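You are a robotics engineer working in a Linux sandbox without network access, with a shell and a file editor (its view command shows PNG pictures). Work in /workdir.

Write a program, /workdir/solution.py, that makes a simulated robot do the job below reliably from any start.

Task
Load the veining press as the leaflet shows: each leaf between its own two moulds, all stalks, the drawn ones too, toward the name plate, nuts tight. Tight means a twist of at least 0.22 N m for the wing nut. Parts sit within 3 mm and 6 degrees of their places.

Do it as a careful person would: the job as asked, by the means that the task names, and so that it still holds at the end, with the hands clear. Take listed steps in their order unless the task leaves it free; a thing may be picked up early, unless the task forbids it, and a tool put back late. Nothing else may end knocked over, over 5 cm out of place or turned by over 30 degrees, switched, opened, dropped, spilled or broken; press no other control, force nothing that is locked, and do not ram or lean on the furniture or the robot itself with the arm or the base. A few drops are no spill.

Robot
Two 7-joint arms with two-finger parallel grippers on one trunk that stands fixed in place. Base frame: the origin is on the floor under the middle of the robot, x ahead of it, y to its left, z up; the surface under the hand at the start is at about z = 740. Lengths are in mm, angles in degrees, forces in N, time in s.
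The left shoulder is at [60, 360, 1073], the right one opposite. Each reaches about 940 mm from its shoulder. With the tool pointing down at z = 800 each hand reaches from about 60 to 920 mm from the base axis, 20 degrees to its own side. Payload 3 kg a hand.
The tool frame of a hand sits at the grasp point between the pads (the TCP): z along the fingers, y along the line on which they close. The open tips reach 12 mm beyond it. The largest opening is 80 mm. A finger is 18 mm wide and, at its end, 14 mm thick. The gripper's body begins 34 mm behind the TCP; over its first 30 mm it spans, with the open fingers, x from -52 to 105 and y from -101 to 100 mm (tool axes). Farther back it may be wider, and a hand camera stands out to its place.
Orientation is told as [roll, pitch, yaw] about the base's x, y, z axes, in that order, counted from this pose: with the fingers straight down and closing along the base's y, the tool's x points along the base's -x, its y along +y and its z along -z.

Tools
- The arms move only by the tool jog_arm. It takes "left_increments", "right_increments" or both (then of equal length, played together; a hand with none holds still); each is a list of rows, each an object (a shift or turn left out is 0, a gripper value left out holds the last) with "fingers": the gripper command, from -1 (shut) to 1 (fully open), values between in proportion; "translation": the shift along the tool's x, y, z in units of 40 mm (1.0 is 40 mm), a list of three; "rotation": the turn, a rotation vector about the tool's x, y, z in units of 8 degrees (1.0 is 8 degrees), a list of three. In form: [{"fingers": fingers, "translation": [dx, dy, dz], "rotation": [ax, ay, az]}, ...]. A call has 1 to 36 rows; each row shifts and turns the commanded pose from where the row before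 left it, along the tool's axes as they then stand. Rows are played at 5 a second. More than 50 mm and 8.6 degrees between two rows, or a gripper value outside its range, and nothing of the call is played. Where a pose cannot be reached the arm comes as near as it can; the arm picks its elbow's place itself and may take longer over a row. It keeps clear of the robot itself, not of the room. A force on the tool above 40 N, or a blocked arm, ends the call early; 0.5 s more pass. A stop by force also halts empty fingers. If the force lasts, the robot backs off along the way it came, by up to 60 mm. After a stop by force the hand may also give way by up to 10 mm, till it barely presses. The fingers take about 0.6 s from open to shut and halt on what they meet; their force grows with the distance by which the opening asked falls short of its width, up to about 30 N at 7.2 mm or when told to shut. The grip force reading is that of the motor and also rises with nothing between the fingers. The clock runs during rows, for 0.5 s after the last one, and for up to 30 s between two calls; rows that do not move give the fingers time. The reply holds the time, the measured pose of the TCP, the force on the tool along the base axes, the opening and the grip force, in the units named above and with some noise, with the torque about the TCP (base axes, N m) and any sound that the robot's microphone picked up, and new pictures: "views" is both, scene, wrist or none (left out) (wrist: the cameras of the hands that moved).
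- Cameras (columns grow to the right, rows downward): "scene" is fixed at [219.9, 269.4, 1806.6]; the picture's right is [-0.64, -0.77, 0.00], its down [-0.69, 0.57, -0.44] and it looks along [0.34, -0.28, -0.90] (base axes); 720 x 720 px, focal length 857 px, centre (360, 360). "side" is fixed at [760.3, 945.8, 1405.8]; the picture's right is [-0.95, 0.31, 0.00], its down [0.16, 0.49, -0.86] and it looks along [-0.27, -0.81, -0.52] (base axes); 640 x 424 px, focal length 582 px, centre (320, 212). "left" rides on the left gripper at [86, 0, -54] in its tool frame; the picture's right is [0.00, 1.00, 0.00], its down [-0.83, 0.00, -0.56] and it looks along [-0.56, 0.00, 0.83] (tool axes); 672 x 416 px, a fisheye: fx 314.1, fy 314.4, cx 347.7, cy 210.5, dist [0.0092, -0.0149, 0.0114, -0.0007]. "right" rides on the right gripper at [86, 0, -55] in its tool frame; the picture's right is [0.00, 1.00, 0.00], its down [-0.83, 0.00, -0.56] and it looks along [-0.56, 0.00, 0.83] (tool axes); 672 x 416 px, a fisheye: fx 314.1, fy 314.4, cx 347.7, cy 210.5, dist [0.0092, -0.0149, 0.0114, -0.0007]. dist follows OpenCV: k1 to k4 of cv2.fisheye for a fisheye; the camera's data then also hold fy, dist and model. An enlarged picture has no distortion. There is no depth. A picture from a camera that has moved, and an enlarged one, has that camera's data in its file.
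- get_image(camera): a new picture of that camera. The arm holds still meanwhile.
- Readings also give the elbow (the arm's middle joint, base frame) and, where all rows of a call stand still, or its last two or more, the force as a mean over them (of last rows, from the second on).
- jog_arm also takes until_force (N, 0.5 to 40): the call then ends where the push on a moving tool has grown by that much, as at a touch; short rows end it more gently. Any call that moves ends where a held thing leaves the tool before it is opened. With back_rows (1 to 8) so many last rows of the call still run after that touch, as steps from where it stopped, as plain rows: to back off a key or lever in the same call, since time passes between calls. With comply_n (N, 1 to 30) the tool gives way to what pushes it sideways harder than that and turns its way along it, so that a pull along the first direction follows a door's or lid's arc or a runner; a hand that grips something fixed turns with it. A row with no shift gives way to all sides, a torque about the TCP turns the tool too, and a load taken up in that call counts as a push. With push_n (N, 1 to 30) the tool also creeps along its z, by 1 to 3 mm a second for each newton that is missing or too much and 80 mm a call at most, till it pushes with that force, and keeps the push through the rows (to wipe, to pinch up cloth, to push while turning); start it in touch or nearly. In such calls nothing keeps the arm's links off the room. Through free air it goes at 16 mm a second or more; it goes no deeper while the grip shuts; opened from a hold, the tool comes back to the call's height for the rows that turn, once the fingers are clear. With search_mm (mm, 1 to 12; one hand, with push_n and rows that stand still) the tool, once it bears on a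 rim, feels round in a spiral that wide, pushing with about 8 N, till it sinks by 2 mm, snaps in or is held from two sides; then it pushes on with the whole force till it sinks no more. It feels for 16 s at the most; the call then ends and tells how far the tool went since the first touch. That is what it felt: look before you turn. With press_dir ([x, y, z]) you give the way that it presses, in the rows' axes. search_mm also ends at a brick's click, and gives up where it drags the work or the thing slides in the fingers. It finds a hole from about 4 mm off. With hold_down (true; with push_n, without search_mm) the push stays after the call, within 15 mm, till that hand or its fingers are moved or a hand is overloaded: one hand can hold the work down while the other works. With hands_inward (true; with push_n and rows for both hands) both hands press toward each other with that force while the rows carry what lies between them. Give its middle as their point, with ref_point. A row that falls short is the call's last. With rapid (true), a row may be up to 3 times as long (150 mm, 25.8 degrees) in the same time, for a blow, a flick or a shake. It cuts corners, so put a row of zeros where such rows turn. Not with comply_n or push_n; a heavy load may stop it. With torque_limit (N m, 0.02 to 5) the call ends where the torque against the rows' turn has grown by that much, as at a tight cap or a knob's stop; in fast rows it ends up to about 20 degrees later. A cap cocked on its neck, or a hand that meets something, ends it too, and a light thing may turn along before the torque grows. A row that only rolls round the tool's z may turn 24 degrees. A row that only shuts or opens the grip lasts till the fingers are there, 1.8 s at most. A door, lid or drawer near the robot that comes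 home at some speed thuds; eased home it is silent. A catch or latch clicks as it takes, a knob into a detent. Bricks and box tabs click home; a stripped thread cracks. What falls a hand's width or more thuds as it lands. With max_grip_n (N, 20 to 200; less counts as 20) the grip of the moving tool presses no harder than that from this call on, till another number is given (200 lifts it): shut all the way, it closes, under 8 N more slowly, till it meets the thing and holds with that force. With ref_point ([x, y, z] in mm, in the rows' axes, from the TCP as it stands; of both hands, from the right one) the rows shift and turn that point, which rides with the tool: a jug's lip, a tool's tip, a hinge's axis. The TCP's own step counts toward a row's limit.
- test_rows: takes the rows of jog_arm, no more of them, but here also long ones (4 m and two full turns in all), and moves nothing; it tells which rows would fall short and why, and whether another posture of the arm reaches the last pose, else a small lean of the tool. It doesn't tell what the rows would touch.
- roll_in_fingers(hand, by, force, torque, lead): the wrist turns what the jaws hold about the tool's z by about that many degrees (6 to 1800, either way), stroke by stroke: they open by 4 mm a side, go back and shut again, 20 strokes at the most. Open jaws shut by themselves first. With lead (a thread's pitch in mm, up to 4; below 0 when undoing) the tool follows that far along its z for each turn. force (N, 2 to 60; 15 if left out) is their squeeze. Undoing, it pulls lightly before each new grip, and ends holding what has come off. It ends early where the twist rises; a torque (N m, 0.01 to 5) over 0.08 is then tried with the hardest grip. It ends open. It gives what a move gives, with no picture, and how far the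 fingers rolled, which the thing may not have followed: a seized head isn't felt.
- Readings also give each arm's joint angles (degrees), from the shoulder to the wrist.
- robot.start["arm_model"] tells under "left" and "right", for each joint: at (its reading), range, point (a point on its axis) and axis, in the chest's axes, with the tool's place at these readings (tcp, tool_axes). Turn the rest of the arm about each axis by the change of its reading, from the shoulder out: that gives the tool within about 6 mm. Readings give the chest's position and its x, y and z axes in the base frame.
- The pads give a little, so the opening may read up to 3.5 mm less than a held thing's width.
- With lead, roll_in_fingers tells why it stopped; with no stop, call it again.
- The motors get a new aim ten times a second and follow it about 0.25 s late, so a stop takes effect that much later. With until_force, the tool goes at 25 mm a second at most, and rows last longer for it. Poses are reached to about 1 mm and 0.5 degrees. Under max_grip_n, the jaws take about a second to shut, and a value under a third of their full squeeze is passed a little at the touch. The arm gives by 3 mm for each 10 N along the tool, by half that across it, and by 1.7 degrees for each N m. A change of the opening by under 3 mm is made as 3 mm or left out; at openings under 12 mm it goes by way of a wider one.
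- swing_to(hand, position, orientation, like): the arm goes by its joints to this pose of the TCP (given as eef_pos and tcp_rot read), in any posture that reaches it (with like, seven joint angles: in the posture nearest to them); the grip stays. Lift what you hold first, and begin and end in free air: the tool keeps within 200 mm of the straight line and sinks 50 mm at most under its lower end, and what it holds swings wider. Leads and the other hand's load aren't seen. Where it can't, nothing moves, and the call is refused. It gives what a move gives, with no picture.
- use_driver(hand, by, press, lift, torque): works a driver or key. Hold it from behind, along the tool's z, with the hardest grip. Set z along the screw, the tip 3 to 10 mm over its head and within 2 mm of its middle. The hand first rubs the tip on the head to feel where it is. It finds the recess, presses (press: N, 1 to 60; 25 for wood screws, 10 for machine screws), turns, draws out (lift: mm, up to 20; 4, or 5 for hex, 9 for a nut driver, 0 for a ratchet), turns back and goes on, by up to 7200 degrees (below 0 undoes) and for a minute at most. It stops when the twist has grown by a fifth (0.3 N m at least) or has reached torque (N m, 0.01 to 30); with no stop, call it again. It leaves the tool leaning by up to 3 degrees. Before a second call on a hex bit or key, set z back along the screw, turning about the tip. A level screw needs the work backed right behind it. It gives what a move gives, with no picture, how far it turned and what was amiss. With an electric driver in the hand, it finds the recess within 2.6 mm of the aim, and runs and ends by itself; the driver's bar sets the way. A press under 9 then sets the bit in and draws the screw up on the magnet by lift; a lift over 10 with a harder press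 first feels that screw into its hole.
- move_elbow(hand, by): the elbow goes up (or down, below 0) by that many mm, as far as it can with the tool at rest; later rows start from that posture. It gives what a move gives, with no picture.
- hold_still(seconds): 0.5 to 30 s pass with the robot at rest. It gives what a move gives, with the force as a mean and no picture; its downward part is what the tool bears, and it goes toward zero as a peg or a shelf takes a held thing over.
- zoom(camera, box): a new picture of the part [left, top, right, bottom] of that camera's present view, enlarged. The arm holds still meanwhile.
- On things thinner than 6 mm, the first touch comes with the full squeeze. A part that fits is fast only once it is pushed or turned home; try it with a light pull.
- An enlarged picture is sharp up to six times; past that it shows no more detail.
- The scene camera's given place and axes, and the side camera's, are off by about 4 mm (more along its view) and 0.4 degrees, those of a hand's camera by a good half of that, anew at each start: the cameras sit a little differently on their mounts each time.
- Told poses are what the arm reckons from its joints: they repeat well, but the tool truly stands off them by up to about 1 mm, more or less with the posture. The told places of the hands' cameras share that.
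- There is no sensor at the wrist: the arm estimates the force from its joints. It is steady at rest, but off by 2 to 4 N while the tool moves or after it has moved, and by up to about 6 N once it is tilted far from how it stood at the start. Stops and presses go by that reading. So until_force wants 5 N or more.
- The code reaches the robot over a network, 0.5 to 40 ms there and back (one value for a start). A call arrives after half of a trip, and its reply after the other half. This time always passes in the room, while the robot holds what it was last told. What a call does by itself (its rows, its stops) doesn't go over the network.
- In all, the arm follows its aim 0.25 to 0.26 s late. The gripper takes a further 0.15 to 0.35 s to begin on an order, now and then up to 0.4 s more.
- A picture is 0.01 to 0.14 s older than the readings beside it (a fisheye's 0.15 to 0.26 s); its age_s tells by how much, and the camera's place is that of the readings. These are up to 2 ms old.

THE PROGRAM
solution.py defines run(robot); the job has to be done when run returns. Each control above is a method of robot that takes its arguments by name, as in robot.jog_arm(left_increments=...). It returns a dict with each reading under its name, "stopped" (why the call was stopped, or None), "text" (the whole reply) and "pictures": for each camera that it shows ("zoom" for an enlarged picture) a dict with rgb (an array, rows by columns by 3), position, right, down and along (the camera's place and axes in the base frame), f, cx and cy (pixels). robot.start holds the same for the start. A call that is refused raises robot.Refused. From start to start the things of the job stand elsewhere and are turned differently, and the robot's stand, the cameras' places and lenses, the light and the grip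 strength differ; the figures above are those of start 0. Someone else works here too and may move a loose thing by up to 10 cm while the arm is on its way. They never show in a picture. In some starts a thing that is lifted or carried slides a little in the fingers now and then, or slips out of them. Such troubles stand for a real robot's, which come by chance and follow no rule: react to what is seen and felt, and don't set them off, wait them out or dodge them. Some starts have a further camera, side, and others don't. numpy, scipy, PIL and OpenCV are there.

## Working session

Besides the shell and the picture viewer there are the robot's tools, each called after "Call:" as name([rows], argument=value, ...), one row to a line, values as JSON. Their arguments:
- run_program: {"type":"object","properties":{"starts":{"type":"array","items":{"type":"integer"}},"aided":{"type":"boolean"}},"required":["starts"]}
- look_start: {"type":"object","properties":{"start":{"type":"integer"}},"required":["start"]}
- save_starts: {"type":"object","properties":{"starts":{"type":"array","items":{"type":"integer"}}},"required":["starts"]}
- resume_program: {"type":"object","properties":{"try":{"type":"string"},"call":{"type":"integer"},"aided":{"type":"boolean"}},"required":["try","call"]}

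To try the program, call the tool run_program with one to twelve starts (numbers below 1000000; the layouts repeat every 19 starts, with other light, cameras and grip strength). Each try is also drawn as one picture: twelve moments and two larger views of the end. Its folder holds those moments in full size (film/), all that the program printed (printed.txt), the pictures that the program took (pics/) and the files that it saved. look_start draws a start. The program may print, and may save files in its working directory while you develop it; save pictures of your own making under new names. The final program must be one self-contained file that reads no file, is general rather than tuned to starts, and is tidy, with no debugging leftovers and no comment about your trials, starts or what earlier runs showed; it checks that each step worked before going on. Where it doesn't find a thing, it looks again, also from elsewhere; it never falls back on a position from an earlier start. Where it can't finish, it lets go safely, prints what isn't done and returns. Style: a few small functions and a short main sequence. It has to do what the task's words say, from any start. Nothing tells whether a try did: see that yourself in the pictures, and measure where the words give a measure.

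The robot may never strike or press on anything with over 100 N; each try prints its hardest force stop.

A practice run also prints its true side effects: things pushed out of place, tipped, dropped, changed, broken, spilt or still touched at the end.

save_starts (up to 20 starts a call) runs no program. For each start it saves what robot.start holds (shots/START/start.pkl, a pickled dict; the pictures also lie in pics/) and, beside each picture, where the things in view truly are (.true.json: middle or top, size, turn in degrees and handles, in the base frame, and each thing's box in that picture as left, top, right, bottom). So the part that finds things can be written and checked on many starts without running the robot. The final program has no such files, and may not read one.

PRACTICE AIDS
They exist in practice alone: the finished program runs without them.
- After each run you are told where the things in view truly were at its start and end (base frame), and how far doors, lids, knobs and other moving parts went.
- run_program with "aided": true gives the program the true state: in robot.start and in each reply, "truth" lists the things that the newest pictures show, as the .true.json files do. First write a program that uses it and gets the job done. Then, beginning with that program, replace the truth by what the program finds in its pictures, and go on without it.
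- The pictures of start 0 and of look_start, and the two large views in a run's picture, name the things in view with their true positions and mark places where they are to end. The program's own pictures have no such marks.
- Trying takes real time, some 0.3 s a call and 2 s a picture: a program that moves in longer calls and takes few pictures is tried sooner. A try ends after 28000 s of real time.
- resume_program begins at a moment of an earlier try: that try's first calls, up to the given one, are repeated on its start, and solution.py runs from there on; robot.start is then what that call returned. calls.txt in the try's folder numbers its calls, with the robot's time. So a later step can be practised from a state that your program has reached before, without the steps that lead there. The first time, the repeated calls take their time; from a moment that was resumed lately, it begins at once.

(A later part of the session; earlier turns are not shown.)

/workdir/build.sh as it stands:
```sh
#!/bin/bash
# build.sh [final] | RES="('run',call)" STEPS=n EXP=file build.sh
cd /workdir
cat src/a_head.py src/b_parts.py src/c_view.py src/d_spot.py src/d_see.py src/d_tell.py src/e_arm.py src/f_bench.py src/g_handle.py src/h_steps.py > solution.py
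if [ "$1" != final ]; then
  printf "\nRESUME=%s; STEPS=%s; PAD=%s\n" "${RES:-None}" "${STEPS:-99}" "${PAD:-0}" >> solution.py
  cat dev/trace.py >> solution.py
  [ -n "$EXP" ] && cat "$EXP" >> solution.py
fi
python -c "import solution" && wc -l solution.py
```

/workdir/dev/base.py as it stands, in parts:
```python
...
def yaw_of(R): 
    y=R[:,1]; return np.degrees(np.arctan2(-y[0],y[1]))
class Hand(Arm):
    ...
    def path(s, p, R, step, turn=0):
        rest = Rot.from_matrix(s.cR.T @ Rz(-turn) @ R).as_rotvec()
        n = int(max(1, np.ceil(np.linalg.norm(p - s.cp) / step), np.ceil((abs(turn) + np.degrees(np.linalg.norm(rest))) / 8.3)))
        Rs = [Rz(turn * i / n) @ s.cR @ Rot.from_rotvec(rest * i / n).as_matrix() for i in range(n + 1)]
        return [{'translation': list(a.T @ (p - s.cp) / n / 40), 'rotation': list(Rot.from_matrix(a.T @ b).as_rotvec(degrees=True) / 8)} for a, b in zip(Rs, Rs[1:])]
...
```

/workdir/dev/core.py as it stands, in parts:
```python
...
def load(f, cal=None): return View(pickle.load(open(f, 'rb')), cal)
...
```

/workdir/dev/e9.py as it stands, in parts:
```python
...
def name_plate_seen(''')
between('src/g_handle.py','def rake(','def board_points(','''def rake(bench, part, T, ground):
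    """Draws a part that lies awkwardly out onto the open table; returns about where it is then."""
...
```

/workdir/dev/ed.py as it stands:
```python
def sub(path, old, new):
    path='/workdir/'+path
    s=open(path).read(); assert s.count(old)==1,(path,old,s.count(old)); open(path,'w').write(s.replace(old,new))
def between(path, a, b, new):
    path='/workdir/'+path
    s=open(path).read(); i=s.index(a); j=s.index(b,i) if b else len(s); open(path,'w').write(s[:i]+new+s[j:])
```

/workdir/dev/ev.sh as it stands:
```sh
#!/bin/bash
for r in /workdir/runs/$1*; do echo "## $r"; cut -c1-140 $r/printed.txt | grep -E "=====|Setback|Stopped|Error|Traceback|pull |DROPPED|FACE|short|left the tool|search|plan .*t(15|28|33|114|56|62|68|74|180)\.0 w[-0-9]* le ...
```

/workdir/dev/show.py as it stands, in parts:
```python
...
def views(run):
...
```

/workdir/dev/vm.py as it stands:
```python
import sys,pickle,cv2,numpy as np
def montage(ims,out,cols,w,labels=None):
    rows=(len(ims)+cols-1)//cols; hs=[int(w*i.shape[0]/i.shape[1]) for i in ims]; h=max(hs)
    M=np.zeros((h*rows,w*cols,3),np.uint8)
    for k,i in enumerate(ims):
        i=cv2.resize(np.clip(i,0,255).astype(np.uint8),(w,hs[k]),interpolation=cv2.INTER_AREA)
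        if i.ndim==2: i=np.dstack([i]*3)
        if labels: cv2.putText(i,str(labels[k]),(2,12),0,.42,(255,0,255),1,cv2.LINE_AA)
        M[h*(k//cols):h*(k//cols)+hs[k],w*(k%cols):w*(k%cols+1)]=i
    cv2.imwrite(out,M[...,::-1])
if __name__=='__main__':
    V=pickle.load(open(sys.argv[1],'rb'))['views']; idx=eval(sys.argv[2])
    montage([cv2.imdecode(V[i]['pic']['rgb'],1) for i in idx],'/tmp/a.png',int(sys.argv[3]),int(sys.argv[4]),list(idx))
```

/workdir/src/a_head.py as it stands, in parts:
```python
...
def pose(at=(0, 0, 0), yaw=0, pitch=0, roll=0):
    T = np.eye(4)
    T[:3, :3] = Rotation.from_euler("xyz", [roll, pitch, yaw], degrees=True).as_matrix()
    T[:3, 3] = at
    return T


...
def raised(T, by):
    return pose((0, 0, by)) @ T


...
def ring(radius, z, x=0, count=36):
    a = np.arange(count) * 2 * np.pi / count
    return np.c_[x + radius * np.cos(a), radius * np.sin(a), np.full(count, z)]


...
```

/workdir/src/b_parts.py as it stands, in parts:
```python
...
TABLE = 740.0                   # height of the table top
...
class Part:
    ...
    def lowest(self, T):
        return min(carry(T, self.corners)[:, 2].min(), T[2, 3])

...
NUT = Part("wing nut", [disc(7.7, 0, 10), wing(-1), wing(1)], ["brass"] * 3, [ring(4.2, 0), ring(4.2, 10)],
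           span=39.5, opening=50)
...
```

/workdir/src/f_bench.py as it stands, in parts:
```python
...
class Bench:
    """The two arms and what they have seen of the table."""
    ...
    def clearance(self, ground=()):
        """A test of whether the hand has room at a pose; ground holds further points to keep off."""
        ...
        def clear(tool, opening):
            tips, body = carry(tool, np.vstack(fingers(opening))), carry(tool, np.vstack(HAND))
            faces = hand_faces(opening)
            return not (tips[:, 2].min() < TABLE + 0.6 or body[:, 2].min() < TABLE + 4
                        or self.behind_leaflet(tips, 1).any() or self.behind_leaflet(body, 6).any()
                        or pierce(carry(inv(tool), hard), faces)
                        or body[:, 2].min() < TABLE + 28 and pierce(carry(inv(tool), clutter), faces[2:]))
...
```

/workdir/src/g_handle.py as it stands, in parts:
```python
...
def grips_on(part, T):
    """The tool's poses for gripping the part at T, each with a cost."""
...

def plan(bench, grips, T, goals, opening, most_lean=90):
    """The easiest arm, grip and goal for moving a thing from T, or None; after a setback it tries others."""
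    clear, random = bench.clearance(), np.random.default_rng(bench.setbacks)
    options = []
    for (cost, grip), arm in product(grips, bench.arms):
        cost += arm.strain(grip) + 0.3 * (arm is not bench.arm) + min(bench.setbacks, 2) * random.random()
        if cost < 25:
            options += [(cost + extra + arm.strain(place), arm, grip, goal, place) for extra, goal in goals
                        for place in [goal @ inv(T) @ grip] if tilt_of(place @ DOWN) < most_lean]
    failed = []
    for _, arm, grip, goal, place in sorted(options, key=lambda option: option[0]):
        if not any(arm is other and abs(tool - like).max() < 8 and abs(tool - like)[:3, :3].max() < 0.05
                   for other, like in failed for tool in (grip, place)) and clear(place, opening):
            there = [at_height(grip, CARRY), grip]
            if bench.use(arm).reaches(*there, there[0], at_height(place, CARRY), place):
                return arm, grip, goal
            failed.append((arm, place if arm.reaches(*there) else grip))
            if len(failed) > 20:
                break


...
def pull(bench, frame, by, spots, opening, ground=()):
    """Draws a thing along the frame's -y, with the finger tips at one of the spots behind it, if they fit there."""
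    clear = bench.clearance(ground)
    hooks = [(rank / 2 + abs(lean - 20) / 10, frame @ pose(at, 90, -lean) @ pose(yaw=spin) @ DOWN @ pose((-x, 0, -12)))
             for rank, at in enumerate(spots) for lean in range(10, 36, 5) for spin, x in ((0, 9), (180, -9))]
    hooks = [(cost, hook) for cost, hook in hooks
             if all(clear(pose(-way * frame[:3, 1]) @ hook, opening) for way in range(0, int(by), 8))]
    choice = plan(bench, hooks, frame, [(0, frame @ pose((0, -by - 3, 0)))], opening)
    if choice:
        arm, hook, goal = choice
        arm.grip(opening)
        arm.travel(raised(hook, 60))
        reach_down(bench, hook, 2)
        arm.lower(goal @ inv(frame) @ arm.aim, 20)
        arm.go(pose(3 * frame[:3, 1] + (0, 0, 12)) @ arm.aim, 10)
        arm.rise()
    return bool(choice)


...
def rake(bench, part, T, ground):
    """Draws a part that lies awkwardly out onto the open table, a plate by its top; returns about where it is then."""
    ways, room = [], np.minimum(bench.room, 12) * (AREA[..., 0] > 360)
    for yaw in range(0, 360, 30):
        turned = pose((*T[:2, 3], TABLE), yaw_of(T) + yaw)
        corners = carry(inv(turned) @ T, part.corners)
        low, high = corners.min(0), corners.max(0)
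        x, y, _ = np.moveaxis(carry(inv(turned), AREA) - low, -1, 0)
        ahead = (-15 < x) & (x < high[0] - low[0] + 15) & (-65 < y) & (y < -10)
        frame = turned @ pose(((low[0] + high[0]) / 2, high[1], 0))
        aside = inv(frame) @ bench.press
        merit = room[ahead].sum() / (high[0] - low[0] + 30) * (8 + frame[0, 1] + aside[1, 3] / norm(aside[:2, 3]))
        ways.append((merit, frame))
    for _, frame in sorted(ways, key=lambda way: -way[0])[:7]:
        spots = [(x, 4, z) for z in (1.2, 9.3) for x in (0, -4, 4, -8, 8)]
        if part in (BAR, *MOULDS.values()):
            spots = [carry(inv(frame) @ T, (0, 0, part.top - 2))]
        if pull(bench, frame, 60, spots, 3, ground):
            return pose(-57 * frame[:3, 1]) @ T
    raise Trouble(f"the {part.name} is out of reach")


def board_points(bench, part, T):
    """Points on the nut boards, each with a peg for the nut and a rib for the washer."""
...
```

View /tmp/a.png

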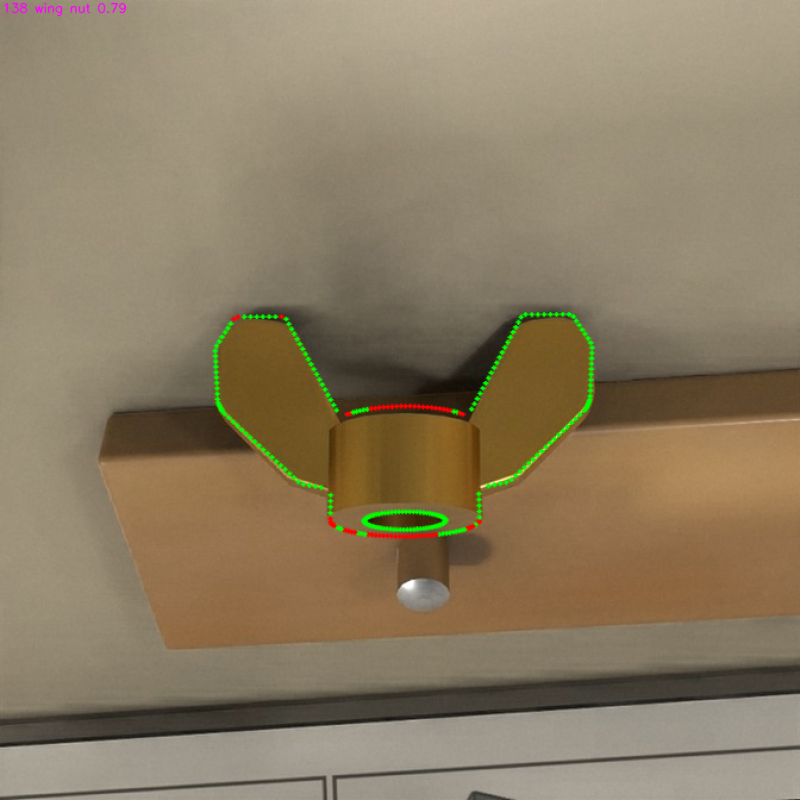

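```bash
cd /workdir && sed -n '/===== 13/,/===== 14/p' runs/054_start117/printed.txt | grep -v "nut board\|measure_boards" | cut -c1-165 | head -50; sed -n '/===== 15/,/===== 16/p' runs/054_start117/printed.txt | grep -v "nut board\|measure_boards\|grip_wings\|nut_pose" | cut -c1-165 | head -30
```

```text
[611 870s] ===== 13 put_washer 52.0
[611 870s] candidates washer [[816, -34], [846, 312], [846, 266], [844, 176], [846, 100]]
[621 884s] measure washer v114 [815.6 -33.2 755.4] y5.0 t0.0 q1.00 shows 0.00
[622 884s] plan 144 grips: left grip [816.3 -33.6 766.7] y-30.0 t25.0 w-3 goal [487.3 193.6 835.2] y-33.3 t0.0 w-47 lean 25
[628 893s]   fit washer v116 q1.00 [815.4 -33.5 755.4] y5.0 t0.0 d [-0.2 -0.2 -0.   0.   0.   0. ]
[633 900s] take washer w 19.8
[641 909s]   fit press v117 q0.72 [510.9 146.7 740.4] y-243.3 t0.0 d [-0.6 -0.   0.4 -0.  -0.   0.1]
[641 909s]   fit press v117 q0.70 [510.8 146.7 740.6] y-243.3 t0.0 d [-0.6  0.   0.6 -0.  -0.   0.1]
[643 911s]   fit washer v119 q0.40 [418.8 161.2 870. ] y-33.2 t4.0 d [-0.1 -0.2  0.  -0.3  4.   0.1]
[643 911s]   fit washer v119 q0.59 [416.1 162.6 870.9] y-33.3 t4.7 d [-3.1 -0.5  0.9 -1.2  4.6 -0. ]
[649 918s] lower touch 4.6 at [489.6 190.8 852. ] aim [490.  191.3 847.4]
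[652 922s] lower touch 4.4 at [489.6 192.3 851.8] aim [489.5 192.3 847.4]
[655 926s] lower touch 2.9 at [489.8 189.4 850.3] aim [490.5 190.1 847.4]
[658 929s] lower touch 3.2 at [489.  191.1 850.6] aim [489.1 191.  847.4]
[661 933s] lower touch 3.2 at [491.1 191.5 850.6] aim [491.4 191.4 847.4]
[664 937s] lower touch 3.4 at [488.4 192.3 850.8] aim [488.2 191.9 847.4]
[667 941s] lower touch 3.4 at [490.6 192.7 850.8] aim [490.8 192.8 847.4]
[670 945s] lower touch 2.9 at [489.  189.3 850.3] aim [489.3 189.3 847.4]
[673 949s] lower touch 3.3 at [491.7 190.  850.7] aim [491.8 190.3 847.4]
[676 953s] lower touch 3.2 at [488.7 193.6 850.6] aim [489.1 193.7 847.4]
[679 957s] lower touch 2.8 at [491.  188.7 850.2] aim [490.9 188.7 847.4]
[682 961s] lower touch 3.1 at [487.3 192.3 850.5] aim [488.  193.1 847.4]
[685 965s] lower touch 3.5 at [490.8 194.4 850.9] aim [490.4 194.  847.4]
[688 969s] lower touch 2.8 at [489.4 187.9 850.2] aim [489.5 188.  847.4]
[691 973s] lower touch 3.0 at [492.  189.1 850.4] aim [492.1 189.2 847.4]
Setback: the washer does not go onto the studs
[740 1045s]   fit press v128 q0.81 [510.5 147.  740.4] y-243.1 t0.0 d [0.5 0.3 0.4 0.  0.  0.1]
[740 1045s]   fit press v128 q0.82 [510.5 147.  740.4] y-243.1 t0.0 d [0.5 0.3 0.4 0.  0.  0.1]
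[747 1055s]   fit washer v130 q0.24 [491.5 193.  830. ] y-243.1 t0.7 d [-2.4 -3.8 -0.5  0.7 -0.   0.1]
[747 1055s]   fit washer v130 q0.11 [490.1 193.6 832.1] y-243.2 t1.0 d [-1.2 -2.9 -0.4  1.  -0.  -0. ]
[747 1055s] candidates washer [[422, -98], [846, 312], [846, 268], [844, 174], [846, 102]]
[759 1072s] measure washer v132 [421.3 -96.9 740.9] y5.0 t0.0 q1.00 shows 0.00
[760 1072s] plan 72 grips: right grip [421.3 -96.9 753.6] y90.0 t0.0 w-54 goal [487.  193.4 835.6] y26.9 t0.0 w-60 lean 0
[766 1079s]   fit washer v134 q1.00 [421.3 -96.6 740.9] y4.9 t0.1 d [ 0.1  0.4  0.   0.1 -0.  -0. ]
[769 1084s] lower touch 2.2 at [421.3 -96.4 752.8] aim [421.3 -96.6 750.6]
[772 1089s] take washer w 21.1
[778 1096s]   fit press v135 q0.85 [511.5 146.1 741.5] y-243.0 t0.0 d [-1.3 -0.5  1.5 -0.   0.   0.1]
[778 1096s]   fit press v135 q0.80 [512.1 146.5 740.1] y-242.9 t0.0 d [-1.2 -1.2  0.1 -0.   0.   0.2]
[780 1097s]   fit washer v137 q0.36 [580.8 186.5 879.1] y27.0 t0.2 d [ 0.   0.2  0.2 -0.2  0.3  0.1]
[780 1097s]   fit washer v137 q0.99 [580.1 188.2 879.8] y26.9 t1.1 d [ 0.1  2.   0.9  1.  -0.1 -0. ]
[785 1105s] lower touch 6.4 at [488.7 190.6 850.6] aim [488.4 190.9 844.2]
[799 1126s]   fit washer v138 q0.43 [488.2 192.6 831. ] y-242.9 t0.1 d [-0.  -0.3 -0.5  0.   0.1  0.1]
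[799 1126s]   fit washer v138 q0.43 [488.2 192.6 831.1] y-243.0 t0.1 d [-0.  -0.3 -2.3 -0.1  0.1  0. ]
[799 1126s] ===== 14 fasten_nut -52.0
[953 1331s] ===== 15 fasten_nut 52.0
[953 1331s] candidates wing nut [[800, -100]]
[970 1356s] measure wing nut v147 [796.8 -86.3 759.9] y42.4 t116.3 q0.87 shows 0.00
[970 1356s] plan 16 grips: none
[971 1356s] plan 16 grips: right grip [808.3 -97.9 763.5] y-225.7 t35.0 w-115 goal [ 608.  -170.   752.1] y-90.0 t114.0 w20 lean 37
[977 1367s]   fit wing nut v150 q0.71 [796.  -85.9 758.9] y42.8 t115.8 d [ 0.3  1.3 -0.3  0.5  0.3 -0.2]
[980 1372s] lower touch 4.3 at [808.1 -97.1 763.7] aim [807.5 -97.5 759.4]
[983 1377s] take wing nut w 38.7
[985 1378s]   fit wing nut v151 q0.52 [796.4 -85.5 879.7] y41.5 t116.0 d [-0.3  0.  -0.3 -0.2 -1.3  0.6]
[985 1378s]   fit wing nut v151 q0.72 [796.9 -85.1 880.8] y42.4 t114.6 d [-1.  -1.  -0.8  1.3 -0.1  0.2]
[1006 1408s] measure wing nut v152 [ 606.6 -170.1  751.7] y-86.6 t112.7 q0.80 shows 0.00
[1006 1408s] plan 126 grips: none
[1007 1408s] plan 126 grips: right grip [ 590.  -170.2  756.3] y-179.3 t50.0 w-161 goal [ 580.  -104.   744.6] y60.0 t28.0 w-125 lean 35
[1013 1422s]   fit wing nut v155 q0.79 [ 606.1 -169.9  752. ] y-84.7 t112.9 d [ 0.2 -0.4  0.3 -0.2 -0.3 -0.8]
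[1016 1426s] lower touch 2.0 at [ 589.5 -170.5  755.5] aim [ 589.6 -170.2  753.5]
[1019 1432s] take wing nut w 38.5
[1021 1433s]   fit wing nut v156 q0.81 [ 605.6 -169.4  881.3] y-84.5 t113.8 d [-0.2  0.1  0.  -0.9 -0.4 -0.2]
[1021 1433s]   fit wing nut v156 q0.91 [ 605.5 -169.6  879.2] y-88.5 t115.5 d [-0.5  1.9  0.9 -2.6 -0.   1.4]
[1042 1466s] measure wing nut v157 [ 588.1 -104.4  740.3] y-115.7 t0.3 q0.96 shows 0.00
[1046 1476s] plan 584 grips: left grip [ 588.  -104.4  759.3] y-25.7 t0.0 w16 goal [486.8 193.7 836.4] y-153.4 t0.0 w-42 lean 0
[1051 1483s]   fit wing nut v160 q0.96 [ 586.5 -103.3  740.1] y-115.8 t0.4 d [-0.3 -1.9 -0.1  0.1 -0.  -0.1]
Setback: the wing nut is not in the fingers
[1087 1535s]   fit press v167 q0.81 [510.6 147.1 740.3] y-243.2 t0.0 d [-0.3 -0.4  0.3 -0.  -0.   0.2]
[1087 1535s]   fit press v167 q0.81 [510.6 147.1 740.3] y-243.2 t0.0 d [-0.3 -0.4  0.3 -0.  -0.   0.2]
[1087 1535s] candidates wing nut [[584, -38]]
[1097 1548s] measure wing nut v169 None q0.00 shows 0.00
[1114 1570s] measure wing nut v172 [585.4 -41.6 739.7] y-114.8 t0.3 q1.00 shows 0.00
[1118 1579s] plan 521 grips: left grip [585.3 -41.7 759. ] y-204.8 t0.0 w-167 goal [487.1 193.5 836.3] y26.8 t0.0 w-42 lean 0
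[1123 1589s]   fit wing nut v175 q0.98 [584.8 -41.  740. ] y-115.1 t0.3 d [-0.3 -0.8 -0.1 -0.3 -0.  -0.3]
[1128 1597s] take wing nut w 39.0
```

```bash
cd /workdir && python dev/show.py 054_start117 "[116,119,137,110]" 4 400; grep -h "fit washer" runs/054_start11[4-7]/printed.txt runs/053*/printed.txt | awk '$0 !~ / (755|756|740|741|83[0-2])\.[0-9 ]\]/' | cut -c1-130
```

```text
[590 862s]   fit washer v109 q0.99 [468.   -0.7 880. ] y-43.6 t0.1 d [ 0.2 -0.2  0.3 -0.   0.   0. ]
[590 862s]   fit washer v109 q0.99 [467.9  -0.2 880.4] y-43.5 t0.2 d [-0.2  0.1  0.7  0.1  0.3  0. ]
[609 889s]   fit washer v110 q0.40 [496.3  11.9 829.8] y16.7 t0.2 d [ 0.5  0.9  0.2 -0.   0.1  0.1]
[609 889s]   fit washer v110 q0.40 [496.3  12.  829.9] y16.7 t0.1 d [ 0.5  0.9 -1.7 -0.1  0.1  0.1]
[641 932s]   fit washer v117 q1.00 [466.2  28.8 880.1] y76.7 t0.8 d [0.2 0.1 0.3 0.4 0.5 0. ]
[641 932s]   fit washer v117 q1.00 [466.2  29.  880. ] y76.7 t0.8 d [ 0.3  0.1  0.2  0.5  0.4 -0. ]
[572 815s]   fit washer v107 q1.00 [457.  202.7 881.2] y-54.8 t0.4 d [-0.   0.3 -0.1 -0.5 -0.2 -0. ]
[572 815s]   fit washer v107 q1.00 [456.8 203.5 881.8] y-54.8 t0.6 d [-0.8  0.6  0.6 -0.4  0.3  0. ]
[618 874s]   fit washer v115 q1.00 [472.8 178.6 880.8] y-25.3 t0.1 d [ 0.2 -0.   0.3 -0.2  0.1  0. ]
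[618 874s]   fit washer v115 q1.00 [472.5 178.9 881.1] y-25.3 t0.2 d [-0.2  0.1  0.6 -0.1  0.3  0. ]
[634 897s]   fit washer v116 q0.37 [500.2 277.1 829.6] y-234.9 t0.1 d [ 0.3  0.3 -0.5 -0.1  0.   0. ]
[634 897s]   fit washer v116 q0.36 [500.1 277.1 829.8] y-235.0 t0.1 d [ 0.4  0.3 -2.4 -0.1  0.1 -0.1]
[600 859s]   fit washer v112 q0.98 [417.6 158.6 878.3] y-36.0 t0.3 d [ 0.1  0.   0.2 -0.2 -0.  -0. ]
[600 859s]   fit washer v112 q0.97 [417.6 158.7 878.3] y-36.0 t0.3 d [ 0.   0.1  0.3 -0.2  0.  -0. ]
[654 933s]   fit washer v120 q0.96 [414.2 131.9 870.8] y54.0 t0.2 d [ 0.  -0.1  0.1 -0.1 -0.1 -0. ]
[654 933s]   fit washer v120 q0.96 [413.8 132.4 872.7] y54.4 t11.3 d [ 0.2  0.5  2.  -5.2  9.9 -0.1]
[586 836s]   fit washer v111 q1.00 [439.6 108.8 881.4] y-32.9 t0.5 d [-0.  -0.3  0.2 -0.1  0.1 -0. ]
[586 836s]   fit washer v111 q0.97 [439.6 108.7 881.3] y-33.0 t0.7 d [ 0.1 -0.4  0.2 -0.3  0.2 -0.1]
[611 870s]   fit washer v112 q0.40 [533.1 100.1 829.7] y-243.3 t0.1 d [-0.1  1.  -0.3  0.1  0.   0.1]
[611 870s]   fit washer v112 q0.40 [533.1 100.2 829.8] y-243.3 t0.1 d [-0.1  1.  -2.1  0.   0.1  0. ]
[643 911s]   fit washer v119 q0.40 [418.8 161.2 870. ] y-33.2 t4.0 d [-0.1 -0.2  0.  -0.3  4.   0.1]
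[643 911s]   fit washer v119 q0.59 [416.1 162.6 870.9] y-33.3 t4.7 d [-3.1 -0.5  0.9 -1.2  4.6 -0. ]
[780 1097s]   fit washer v137 q0.36 [580.8 186.5 879.1] y27.0 t0.2 d [ 0.   0.2  0.2 -0.2  0.3  0.1]
[780 1097s]   fit washer v137 q0.99 [580.1 188.2 879.8] y26.9 t1.1 d [ 0.1  2.   0.9  1.  -0.1 -0. ]
[609 872s]   fit washer v18 q0.19 [436.8 105.3 833.3] y-169.1 t0.6 d [-3.6  1.3  0.3 -0.  -0.6 -0.3]
[641 915s]   fit washer v25 q0.99 [300.5  96.7 880. ] y-258.6 t0.3 d [ 0.1  0.3  0.  -0.1  0.4  0. ]
[641 915s]   fit washer v25 q0.97 [300.5  96.3 880.2] y-258.5 t0.5 d [-0.3  0.4  0.3 -0.1  0.6  0.1]
[726 1046s]   fit washer v39 q0.07 [331.9  83.7 833.6] y-168.8 t0.3 d [-0.6  2.2  0.5  0.3 -0.   0. ]
[757 1084s]   fit washer v46 q0.99 [304.3  76.8 879.2] y11.1 t0.2 d [-0.4 -0.   0.1 -0.1 -0.1  0. ]
[757 1084s]   fit washer v46 q1.00 [304.2  77.4 879.6] y11.1 t0.5 d [-0.5  0.6  0.6  0.3 -0.1  0.1]
```

View /tmp/a.png

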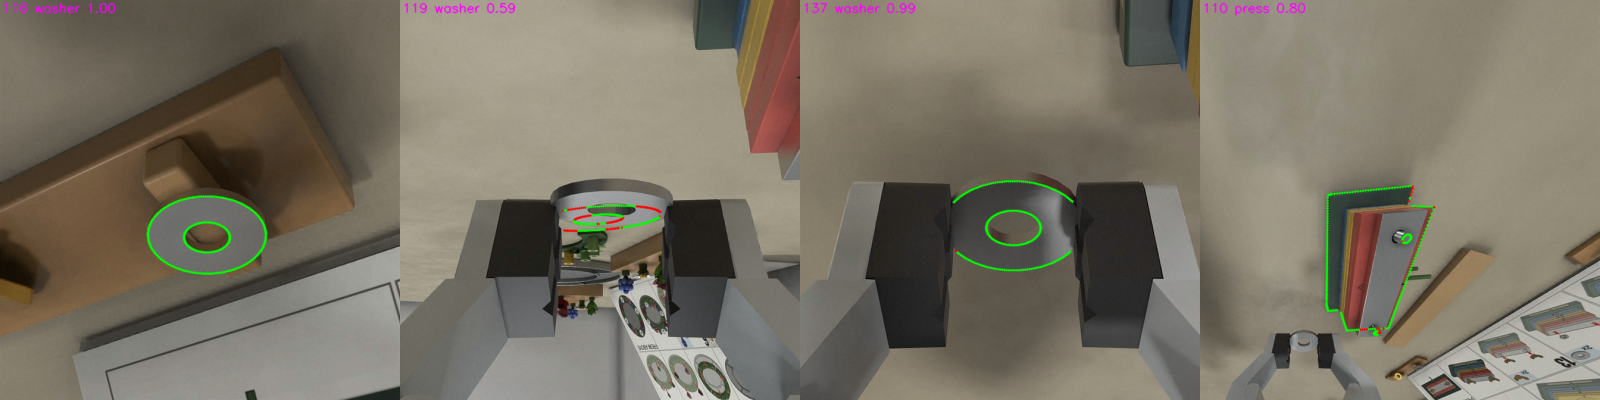

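```bash
cd /workdir/dev && python - <<'E'
from ed import *
sub('src/g_handle.py','''        clear = bench.clearance(ground)
        grips = [(cost, grip) for cost, grip in grips_on(part, T)
                 if clear(grip, part.opening) and clear(grip, part.span)]
''','''        grips = open_grips(bench.clearance(ground), part, T)
''')
sub('src/g_handle.py','''def plan(bench''','''def open_grips(clear, part, T):
    """The grips for which the hand has room; those with little to spare cost more."""
    shifts = [pose(at) for at in ring(2.5, 0, count=4)]
    return [(cost + 3 * any(not clear(shift @ grip, part.opening) for shift in shifts), grip)
            for cost, grip in grips_on(part, T) if clear(grip, part.opening) and clear(grip, part.span)]


def plan(bench''')
sub('src/g_handle.py','''        spots = [(x, 4, z) for z in (1.2, 9.3) for x in (0, -4, 4, -8, 8)]
''','''        spots = [(x, 4, z) for z in (1.2, 9.3, max(high[2] - 5, 9.3)) for x in (0, -4, 4, -8, 8)]
''')
sub('src/g_handle.py','''            return pose(-57 * frame[:3, 1]) @ T
    raise''','''            return pose(-57 * frame[:3, 1]) @ T
    bench.bumps = []
    raise''')
E
python - <<'E'
from show import *
np.set_printoptions(precision=1,suppress=True)
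import types
S=[s for s in pickle.load(open('/workdir/runs/054_start116/states.pkl','rb'))['states'] if s['step']==15][0]
b=Bench.__new__(Bench); vars(b).update(S['bench']); b.bumps=[]
V=views('054_start116'); T=max(V[138].rec['fits'],key=lambda f:f[2])[3]
T=raised(T,max(0,TABLE-NUT.lowest(T)))
import time; t=time.time()
G=open_grips(b.clearance(list(board_points(b,NUT,T))),NUT,T); print(time.time()-t)
for c,g in sorted(G,key=lambda g:g[0]): print(round(c,1),g[:3,3],g[:3,2],round(yaw_of(g)))
E
```

```text
Traceback (most recent call last):
  File "<stdin>", line 5, in <module>
NameError: name 'Bench' is not defined
```

```bash
cd /workdir/dev && head -12 off.py; cd /workdir && ./build.sh final && cd dev && cat > /tmp/t.py <<'E'
import sys; sys.path[:0]=['/workdir/dev','/workdir']
from show import *
from solution import *
np.set_printoptions(precision=1,suppress=True)
S=[s for s in pickle.load(open('/workdir/runs/054_start116/states.pkl','rb'))['states'] if s['step']==15][0]
b=Bench.__new__(Bench); vars(b).update(S['bench']); b.bumps=[]
V=views('054_start116'); T=max(V[138].rec['fits'],key=lambda f:f[2])[3]
T=raised(T,max(0,TABLE-NUT.lowest(T)))
import time; t=time.time()
G=open_grips(b.clearance(list(board_points(b,NUT,T))),NUT,T); print(time.time()-t)
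for c,g in sorted(G,key=lambda g:g[0]): print(round(c,1),g[:3,3],g[:3,2],round(yaw_of(g)))
E
python /tmp/t.py
```

```text
import sys,pickle,glob,types,time
sys.path.insert(0,'/workdir/dev')
import numpy as np
from vm import montage
np.set_printoptions(precision=2,suppress=True,linewidth=170)
import os
for f in sorted(glob.glob('/workdir/src/[a-d]*.py')): exec(compile(open(f).read(),f,'exec'))
EDGE=globals().get('EDGE',.05)
def load(path):
    D=pickle.load(open(path,'rb')); arms={s:types.SimpleNamespace(side=s,mount_error=np.eye(4),table_colour=np.zeros(3)) for s in('left','right')}; V=[]
    for r in D['views']:
        a=arms[r['side']]; a.pose,a.width=r['pose'],r['width']; p=dict(r['pic']); p['rgb']=cv2.imdecode(p['rgb'],1)
1308 solution.py
0.1469261646270752
4.0 [832.9 283.5 753.8] [ 0.  0. -1.] -6
4.2 [833.7 283.4 754.4] [-0.1  0.  -1. ] -6
4.4 [832.9 283.5 753.8] [ 0.  0. -1.] -186
4.5 [834.4 283.3 755. ] [-0.2  0.  -1. ] -6
4.8 [835.2 283.2 755.5] [-0.3  0.  -1. ] -6
5.6 [832.9 283.5 754.8] [ 0.  0. -1.] -6
5.9 [832.2 283.5 754.1] [ 0.1 -0.  -1. ] -6
5.9 [833.7 283.4 755.4] [-0.1  0.  -1. ] -6
6.0 [832.9 283.5 754.8] [ 0.  0. -1.] -186
6.1 [834.6 283.3 756. ] [-0.2  0.  -1. ] -6
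6.2 [834.4 283.3 752.8] [ 0.  0. -1.] -6
6.2 [832.2 283.5 754.1] [ 0.1 -0.  -1. ] -186
6.4 [835.5 283.2 756.4] [-0.3  0.  -1. ] -6
6.6 [834.4 283.3 752.8] [ 0.  0. -1.] -186
7.8 [836.4 283.1 755.3] [ 0.  0. -1.] -6
8.0 [836.1 283.1 755.9] [-0.3  0.  -0.9] -6
8.1 [835.6 283.2 754.9] [ 0.1 -0.  -1. ] -6
8.2 [836.4 283.1 755.3] [ 0.  0. -1.] -186
8.3 [834.8 283.3 754.4] [ 0.2 -0.  -1. ] -6
8.4 [835.6 283.2 754.9] [ 0.1 -0.  -1. ] -186
8.7 [834.8 283.3 754.4] [ 0.2 -0.  -1. ] -186
9.6 [836.4 283.1 756.8] [-0.3  0.  -0.9] -6
```

```bash
cd /workdir && sed -i 's/print((\x27.\x27\*100+\x27\\n\x27)\*PAD+/print((\x27 \x27*100+\x27\\n\x27)*PAD+/' dev/trace.py && tail -1 dev/trace.py && PAD=25 ./build.sh
```

```text
    print((' '*100+'\n')*PAD+'END real %.0f s'%(time.time()-t0))
1434 solution.py
```

Call:
run_program(starts=[135,118,119,120,127])

```text
start 135: the program ran to its end; ended at 1499 s after 1057 calls; force stops 0; side effects: none; picture: runs/055_start135/film.png
truly, at the start (base frame, mm): veining press base middle [500.0, 162.0, 789.0], turned -6.0 degrees; blue lower mould middle [641.0, 365.0, 745.0], turned -89.0 degrees; wired rose leaf middle [773.0, 54.0, 755.0], turned -86.0 degrees; blue upper mould middle [778.0, -69.0, 745.0], turned -84.0 degrees; yellow lower mould middle [782.0, 357.0, 745.0], turned -81.0 degrees; wired round leaf middle [764.0, 202.0, 755.0], turned -86.0 degrees; yellow upper mould middle [527.0, -26.0, 745.0], turned -101.0 degrees; red lower mould middle [547.0, 317.0, 745.0], turned -85.0 degrees; wired willow leaf middle [768.0, 128.0, 755.0], turned -86.0 degrees; red upper mould middle [649.0, -65.0, 745.0], turned -103.0 degrees; press bar middle [684.0, 129.0, 746.0], turned -90.0 degrees; washer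 middle [867.0, 343.0, 757.0], turned -91.0 degrees; washer middle [856.0, -46.0, 757.0], turned -86.0 degrees; wing nut middle [842.0, 282.0, 750.0], turned -96.0 degrees; wing nut middle [861.0, -107.0, 759.0], turned -86.0 degrees; red rose pick middle [777.0, -377.0, 769.0], turned -90.0 degrees
truly, at the end (base frame, mm): veining press base middle [500.0, 162.0, 789.0], turned -6.0 degrees; blue lower mould middle [500.0, 161.0, 763.0], turned -6.0 degrees; wired rose leaf middle [498.0, 143.0, 766.0], turned -6.0 degrees; blue upper mould middle [500.0, 161.0, 773.0], turned -5.0 degrees; yellow lower mould middle [501.0, 162.0, 783.0], turned -6.0 degrees; wired round leaf middle [499.0, 143.0, 786.0], turned -6.0 degrees; yellow upper mould middle [500.0, 161.0, 792.0], turned -5.0 degrees; red lower mould middle [499.0, 162.0, 802.0], turned -5.0 degrees; wired willow leaf middle [497.0, 144.0, 805.0], turned -6.0 degrees; red upper mould middle [500.0, 162.0, 812.0], turned -5.0 degrees; press bar middle [500.0, 162.0, 823.0], turned -5.0 degrees; washer middle [551.0, 157.0, 830.0], turned -138.0 degrees; washer middle [448.0, 167.0, 830.0], turned -6.0 degrees; wing nut middle [551.0, 157.0, 842.0], turned 2.0 degrees; wing nut middle [448.0, 167.0, 842.0], turned 9.0 degrees; wreath arc middle [605.0, -495.0, 751.0], turned 0.0 degrees
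                                                           
                                                                                                    
                                                                                                    
                                                                                                    
                                                                                                    
                                                                                                    
                                                                                                    
                                                                                                    
                                                                                                    
                                                                                                    
                                                                                                    
                                                                                                    
                                                                                                    
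                                                                                                    
                                                                                                    
                                                                                                    
                                                                                                    
                                                                                                    
                                                                                                    
                                                                                                    
                                                                                                    
                                                                                                    
                                                                                                    
                                                                                                    
                                                                                                    
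END real 1807 s

start 118: the program ran to its end; ended at 1373 s after 1006 calls; force stops 0; side effects: none; picture: runs/055_start118/film.png
truly, at the start (base frame, mm): veining press base middle [481.0, 254.0, 789.0], turned -15.0 degrees; blue lower mould middle [579.0, 461.0, 745.0], turned -64.0 degrees; wired rose leaf middle [634.0, 129.0, 755.0], turned -102.0 degrees; blue upper mould middle [690.0, -24.0, 745.0], turned -98.0 degrees; yellow lower mould middle [696.0, 483.0, 745.0], turned -84.0 degrees; wired round leaf middle [665.0, 274.0, 755.0], turned -102.0 degrees; yellow upper mould middle [456.0, 53.0, 745.0], turned -124.0 degrees; red lower mould middle [428.0, 466.0, 745.0], turned -74.0 degrees; wired willow leaf middle [650.0, 202.0, 755.0], turned -102.0 degrees; red upper mould middle [584.0, -16.0, 745.0], turned -110.0 degrees; press bar middle [760.0, 246.0, 746.0], turned -92.0 degrees; washer middle [766.0, 466.0, 757.0], turned -90.0 degrees; washer middle [766.0, 66.0, 757.0], turned -90.0 degrees; wing nut middle [766.0, 405.0, 759.0], turned -90.0 degrees; wing nut middle [766.0, 5.0, 759.0], turned -90.0 degrees; cork block middle [667.0, 198.0, 747.0], turned -102.0 degrees
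truly, at the end (base frame, mm): veining press base middle [481.0, 254.0, 789.0], turned -15.0 degrees; blue lower mould middle [482.0, 254.0, 763.0], turned -15.0 degrees; wired rose leaf middle [477.0, 236.0, 766.0], turned -15.0 degrees; blue upper mould middle [481.0, 254.0, 773.0], turned -15.0 degrees; yellow lower mould middle [482.0, 254.0, 783.0], turned -15.0 degrees; wired round leaf middle [477.0, 236.0, 786.0], turned -15.0 degrees; yellow upper mould middle [482.0, 254.0, 793.0], turned -15.0 degrees; red lower mould middle [482.0, 254.0, 802.0], turned -15.0 degrees; wired willow leaf middle [477.0, 236.0, 805.0], turned -15.0 degrees; red upper mould middle [481.0, 254.0, 812.0], turned -15.0 degrees; press bar middle [482.0, 254.0, 823.0], turned -15.0 degrees; washer middle [431.0, 267.0, 830.0], turned -111.0 degrees; washer middle [532.0, 241.0, 830.0], turned -140.0 degrees; wing nut middle [431.0, 267.0, 842.0], turned -142.0 degrees; wing nut middle [532.0, 241.0, 842.0], turned -140.0 degrees; wreath arc middle [505.0, -395.0, 751.0], turned 0.0 degrees
                                                           
                                                                                                    
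                                                                                                    
                                                                                                    
                                                                                                    
                                                                                                    
                                                                                                    
                                                                                                    
                                                                                                    
                                                                                                    
                                                                                                    
                                                                                                    
                                                                                                    
                                                                                                    
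                                                                                                    
                                                                                                    
                                                                                                    
                                                                                                    
                                                                                                    
                                                                                                    
                                                                                                    
                                                                                                    
                                                                                                    
                                                                                                    
                                                                                                    
END real 1621 s

start 119: the program ran to its end; ended at 1416 s after 971 calls; force stops 2, the hardest at 40 N; side effects: none; picture: runs/055_start119/film.png
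truly, at the start (base frame, mm): veining press base middle [406.0, 161.0, 789.0], turned 65.0 degrees; blue lower mould middle [590.0, 388.0, 745.0], turned -79.0 degrees; wired rose leaf middle [562.0, 90.0, 755.0], turned -99.0 degrees; blue upper mould middle [687.0, -114.0, 745.0], turned -99.0 degrees; yellow lower mould middle [681.0, 369.0, 745.0], turned -93.0 degrees; wired round leaf middle [584.0, 237.0, 755.0], turned -99.0 degrees; yellow upper mould middle [380.0, -33.0, 745.0], turned -106.0 degrees; red lower mould middle [427.0, 361.0, 745.0], turned -90.0 degrees; wired willow leaf middle [573.0, 163.0, 755.0], turned -99.0 degrees; red upper mould middle [486.0, -123.0, 745.0], turned -87.0 degrees; press bar middle [759.0, 157.0, 746.0], turned -89.0 degrees; washer middle [755.0, 394.0, 757.0], turned -86.0 degrees; washer middle [765.0, -6.0, 757.0], turned -93.0 degrees; wing nut middle [760.0, 333.0, 759.0], turned -86.0 degrees; wing nut middle [762.0, -67.0, 759.0], turned -93.0 degrees; cork block middle [591.0, 161.0, 747.0], turned -99.0 degrees
truly, at the end (base frame, mm): veining press base middle [406.0, 161.0, 789.0], turned 64.0 degrees; blue lower mould middle [406.0, 161.0, 763.0], turned 64.0 degrees; wired rose leaf middle [424.0, 153.0, 766.0], turned 64.0 degrees; blue upper mould middle [407.0, 161.0, 773.0], turned 64.0 degrees; yellow lower mould middle [406.0, 160.0, 783.0], turned 64.0 degrees; wired round leaf middle [424.0, 152.0, 786.0], turned 64.0 degrees; yellow upper mould middle [406.0, 161.0, 793.0], turned 64.0 degrees; red lower mould middle [406.0, 161.0, 802.0], turned 64.0 degrees; wired willow leaf middle [424.0, 153.0, 805.0], turned 65.0 degrees; red upper mould middle [407.0, 161.0, 812.0], turned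 64.0 degrees; press bar middle [407.0, 161.0, 823.0], turned -116.0 degrees; washer middle [384.0, 114.0, 830.0], turned -160.0 degrees; washer middle [429.0, 208.0, 830.0], turned -157.0 degrees; wing nut middle [383.0, 114.0, 842.0], turned -177.0 degrees; wing nut middle [428.0, 208.0, 842.0], turned 36.0 degrees; wreath arc middle [505.0, -495.0, 751.0], turned 0.0 degrees
                                                           
                                                                                                    
                                                                                                    
                                                                                                    
                                                                                                    
                                                                                                    
                                                                                                    
                                                                                                    
                                                                                                    
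                                                                                                    
                                                                                                    
                                                                                                    
                                                                                                    
                                                                                                    
                                                                                                    
                                                                                                    
                                                                                                    
                                                                                                    
                                                                                                    
                                                                                                    
                                                                                                    
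                                                                                                    
                                                                                                    
                                                                                                    
                                                                                                    
END real 1732 s

start 120: the program ran to its end; ended at 1354 s after 929 calls; force stops 0; side effects: none; picture: runs/055_start120/film.png
truly, at the start (base frame, mm): veining press base middle [545.0, 110.0, 789.0], turned 109.0 degrees; blue lower mould middle [509.0, 326.0, 745.0], turned -83.0 degrees; wired rose leaf middle [708.0, 13.0, 755.0], turned -85.0 degrees; blue upper mould middle [680.0, -119.0, 745.0], turned -102.0 degrees; yellow lower mould middle [683.0, 305.0, 745.0], turned -93.0 degrees; wired round leaf middle [695.0, 160.0, 755.0], turned -85.0 degrees; yellow upper mould middle [407.0, -149.0, 745.0], turned -114.0 degrees; red lower mould middle [389.0, 208.0, 745.0], turned -103.0 degrees; wired willow leaf middle [702.0, 86.0, 755.0], turned -85.0 degrees; red upper mould middle [563.0, -165.0, 745.0], turned -65.0 degrees; press bar middle [509.0, -24.0, 746.0], turned 175.0 degrees; washer middle [760.0, 355.0, 757.0], turned -88.0 degrees; washer middle [766.0, -84.0, 757.0], turned -90.0 degrees; wing nut middle [761.0, 294.0, 759.0], turned -88.0 degrees; wing nut middle [766.0, -145.0, 759.0], turned -90.0 degrees; cork block middle [719.0, 88.0, 747.0], turned -85.0 degrees
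truly, at the end (base frame, mm): veining press base middle [545.0, 110.0, 789.0], turned 109.0 degrees; blue lower mould middle [544.0, 111.0, 763.0], turned 109.0 degrees; wired rose leaf middle [563.0, 117.0, 766.0], turned 109.0 degrees; blue upper mould middle [546.0, 110.0, 773.0], turned 109.0 degrees; yellow lower mould middle [545.0, 110.0, 783.0], turned 109.0 degrees; wired round leaf middle [563.0, 116.0, 786.0], turned 109.0 degrees; yellow upper mould middle [545.0, 110.0, 793.0], turned 109.0 degrees; red lower mould middle [545.0, 110.0, 803.0], turned 109.0 degrees; wired willow leaf middle [670.0, 82.0, 750.0], turned -81.0 degrees; red upper mould middle [563.0, -165.0, 745.0], turned -65.0 degrees; press bar middle [509.0, -24.0, 746.0], turned 175.0 degrees; washer middle [760.0, 355.0, 757.0], turned -88.0 degrees; washer middle [766.0, -84.0, 757.0], turned -90.0 degrees; wing nut middle [761.0, 294.0, 759.0], turned -88.0 degrees; wing nut middle [766.0, -145.0, 759.0], turned -90.0 degrees; cork block middle [719.0, 88.0, 747.0], turned -85.0 degrees
                                                            
                                                                                                    
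                                                                                                    
                                                                                                    
                                                                                                    
                                                                                                    
                                                                                                    
                                                                                                    
                                                                                                    
                                                                                                    
                                                                                                    
                                                                                                    
                                                                                                    
                                                                                                    
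                                                                                                    
                                                                                                    
                                                                                                    
                                                                                                    
                                                                                                    
                                                                                                    
                                                                                                    
                                                                                                    
                                                                                                    
                                                                                                    
                                                                                                    
END real 995 s

start 127: the program ran to its end; ended at 1928 s after 1454 calls; force stops 0; side effects: none; picture: runs/055_start127/film.png
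truly, at the start (base frame, mm): veining press base middle [575.0, 67.0, 789.0], turned 67.0 degrees; blue lower mould middle [661.0, 300.0, 745.0], turned -121.0 degrees; wired rose leaf middle [716.0, -19.0, 755.0], turned -105.0 degrees; blue upper mould middle [776.0, -159.0, 745.0], turned -92.0 degrees; yellow lower mould middle [780.0, 347.0, 745.0], turned -91.0 degrees; wired round leaf middle [754.0, 124.0, 755.0], turned -105.0 degrees; yellow upper mould middle [586.0, -149.0, 745.0], turned -74.0 degrees; red lower mould middle [548.0, 293.0, 745.0], turned -83.0 degrees; wired willow leaf middle [735.0, 52.0, 755.0], turned -105.0 degrees; red upper mould middle [699.0, -149.0, 745.0], turned -88.0 degrees; press bar middle [857.0, 79.0, 746.0], turned -87.0 degrees; washer middle [857.0, 372.0, 757.0], turned -84.0 degrees; washer middle [860.0, -153.0, 757.0], turned -98.0 degrees; wing nut middle [863.0, 312.0, 759.0], turned -84.0 degrees; wing nut middle [852.0, -213.0, 759.0], turned -98.0 degrees; red rose pick middle [777.0, -427.0, 769.0], turned -90.0 degrees
truly, at the end (base frame, mm): veining press base middle [576.0, 67.0, 789.0], turned 67.0 degrees; blue lower mould middle [576.0, 67.0, 763.0], turned 67.0 degrees; wired rose leaf middle [595.0, 59.0, 766.0], turned 67.0 degrees; blue upper mould middle [576.0, 67.0, 773.0], turned 67.0 degrees; yellow lower mould middle [577.0, 67.0, 783.0], turned 67.0 degrees; wired round leaf middle [595.0, 59.0, 786.0], turned 67.0 degrees; yellow upper mould middle [577.0, 68.0, 793.0], turned 67.0 degrees; red lower mould middle [576.0, 67.0, 802.0], turned 67.0 degrees; wired willow leaf middle [594.0, 58.0, 805.0], turned 67.0 degrees; red upper mould middle [576.0, 68.0, 812.0], turned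 68.0 degrees; press bar middle [577.0, 68.0, 823.0], turned 68.0 degrees; washer middle [557.0, 19.0, 830.0], turned -141.0 degrees; washer middle [597.0, 115.0, 830.0], turned -26.0 degrees; wing nut middle [596.0, 115.0, 842.0], turned -132.0 degrees; wing nut middle [556.0, 19.0, 842.0], turned -5.0 degrees; wreath arc middle [605.0, -545.0, 751.0], turned 0.0 degrees
                                                           
                                                                                                    
                                                                                                    
                                                                                                    
                                                                                                    
                                                                                                    
                                                                                                    
                                                                                                    
                                                                                                    
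                                                                                                    
                                                                                                    
                                                                                                    
                                                                                                    
                                                                                                    
                                                                                                    
                                                                                                    
                                                                                                    
                                                                                                    
                                                                                                    
                                                                                                    
                                                                                                    
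                                                                                                    
                                                                                                    
                                                                                                    
                                                                                                    
END real 2154 s
```

```bash
cd /workdir && dev/ev.sh 055 28 | grep -v "search_mm\|pull True" | cut -c1-150
```

```text
## /workdir/runs/055_start118
[424 581s] ===== 10 stack_plate press bar
## /workdir/runs/055_start119
[285 411s] ===== 6 stack_plate yellow mould True
[447 659s] ===== 10 stack_plate press bar
## /workdir/runs/055_start120
[88 111s] ===== 1 stack_plate blue mould
Setback: the blue mould is not in the fingers
[154 200s] jog : the held thing left the tool; the commanded pose is now the measured one
Setback: the left arm was stopped: : the held thing left the tool; the commanded pose is now the measured one
[276 391s] ===== 3 stack_plate blue mould True
[414 598s] ===== 6 stack_plate yellow mould True
[495 717s] ===== 8 lay_leaf willow leaf
[510 742s] jog : the held thing left the tool; the commanded pose is now the measured one
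Setback: the left arm was stopped: : the held thing left the tool; the commanded pose is now the measured one
Setback: the willow leaf is not in the fingers
Setback: the willow leaf is not in the fingers
Setback: the willow leaf is not in the fingers
Setback: the willow leaf is not in the fingers
Setback: the willow leaf is not in the fingers
Setback: the willow leaf is not in the fingers
Setback: the willow leaf has been moved
Setback: the willow leaf is not in the fingers
Stopped: too many setbacks. Not done: willow leaf, upper red mould, press bar, looking for the small parts, washer, washer, wing nut, wing n
## /workdir/runs/055_start127
[87 105s] ===== 1 stack_plate blue mould
[125 164s] ===== 2 lay_leaf rose leaf
[141 190s] jog : the held thing left the tool; the commanded pose is now the measured one
Setback: the left arm was stopped: : the held thing left the tool; the commanded pose is now the measured one
[256 361s] ===== 4 stack_plate yellow mould
[494 717s] ===== 10 stack_plate press bar
[537 781s]   short left [ 5.1  0.6 -3.4 -0.3 -0.1 -0.4] [850.   79.9 762.1] y-177.6 t35.7 F [ 1.8 -0.5  0. ]
[541 788s]   short left [-34.5   5.2  11.2   1.1  24.2 100. ] [791.7  94.1 885. ] y-20.0 t17.3 F [ 0.8 -1.   0.4]
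[542 789s]   short left [-33.4   4.5   8.8   1.7  23.8  97.1] [791.7  94.1 883.3] y-20.0 t17.3 F [ 1.2 -1.7 -0.2]
Setback: the press bar is not where it was put
[638 898s]   short left [-39.2   5.8  12.4   5.   19.9 108. ] [790.9  93.3 885. ] y-20.0 t17.2 F [ 0.8 -1.6  1.8]
[639 899s]   short left [-37.9   6.   10.2   5.5  19.7 104.9] [790.9  93.3 883.3] y-20.0 t17.2 F [ 1.9 -1.  -0.6]
[1029 1321s] ===== 14 fasten_nut -52.0
[1055 1360s]   short left [  1.7   0.3 -12.4  -0.1  -0.1  -0.1] [862.6 312.4 766.6] y5.2 t0.0 F [-1.1 -0.5 -0.1]
[1060 1368s] jog : the held thing left the tool; the commanded pose is now the measured one
Setback: the left arm was stopped: : the held thing left the tool; the commanded pose is now the measured one
## /workdir/runs/055_start135
[167 222s] ===== 3 stack_plate blue mould True
[790 1108s] ===== 15 fasten_nut 52.0
[808 1136s] plan 22 grips: left grip [832.4 283.4 753.7] y-5.9 t0.0 w-0 goal [640.  380.  752.1] y90.0 t114.0 w-2 lean 38
[844 1184s] plan 76 grips: left grip [622.2 380.3 755.6] y-179.6 t50.0 w-182 goal [428.  -88.  744.6] y-60.0 t28.0 w-99 lean 34
```

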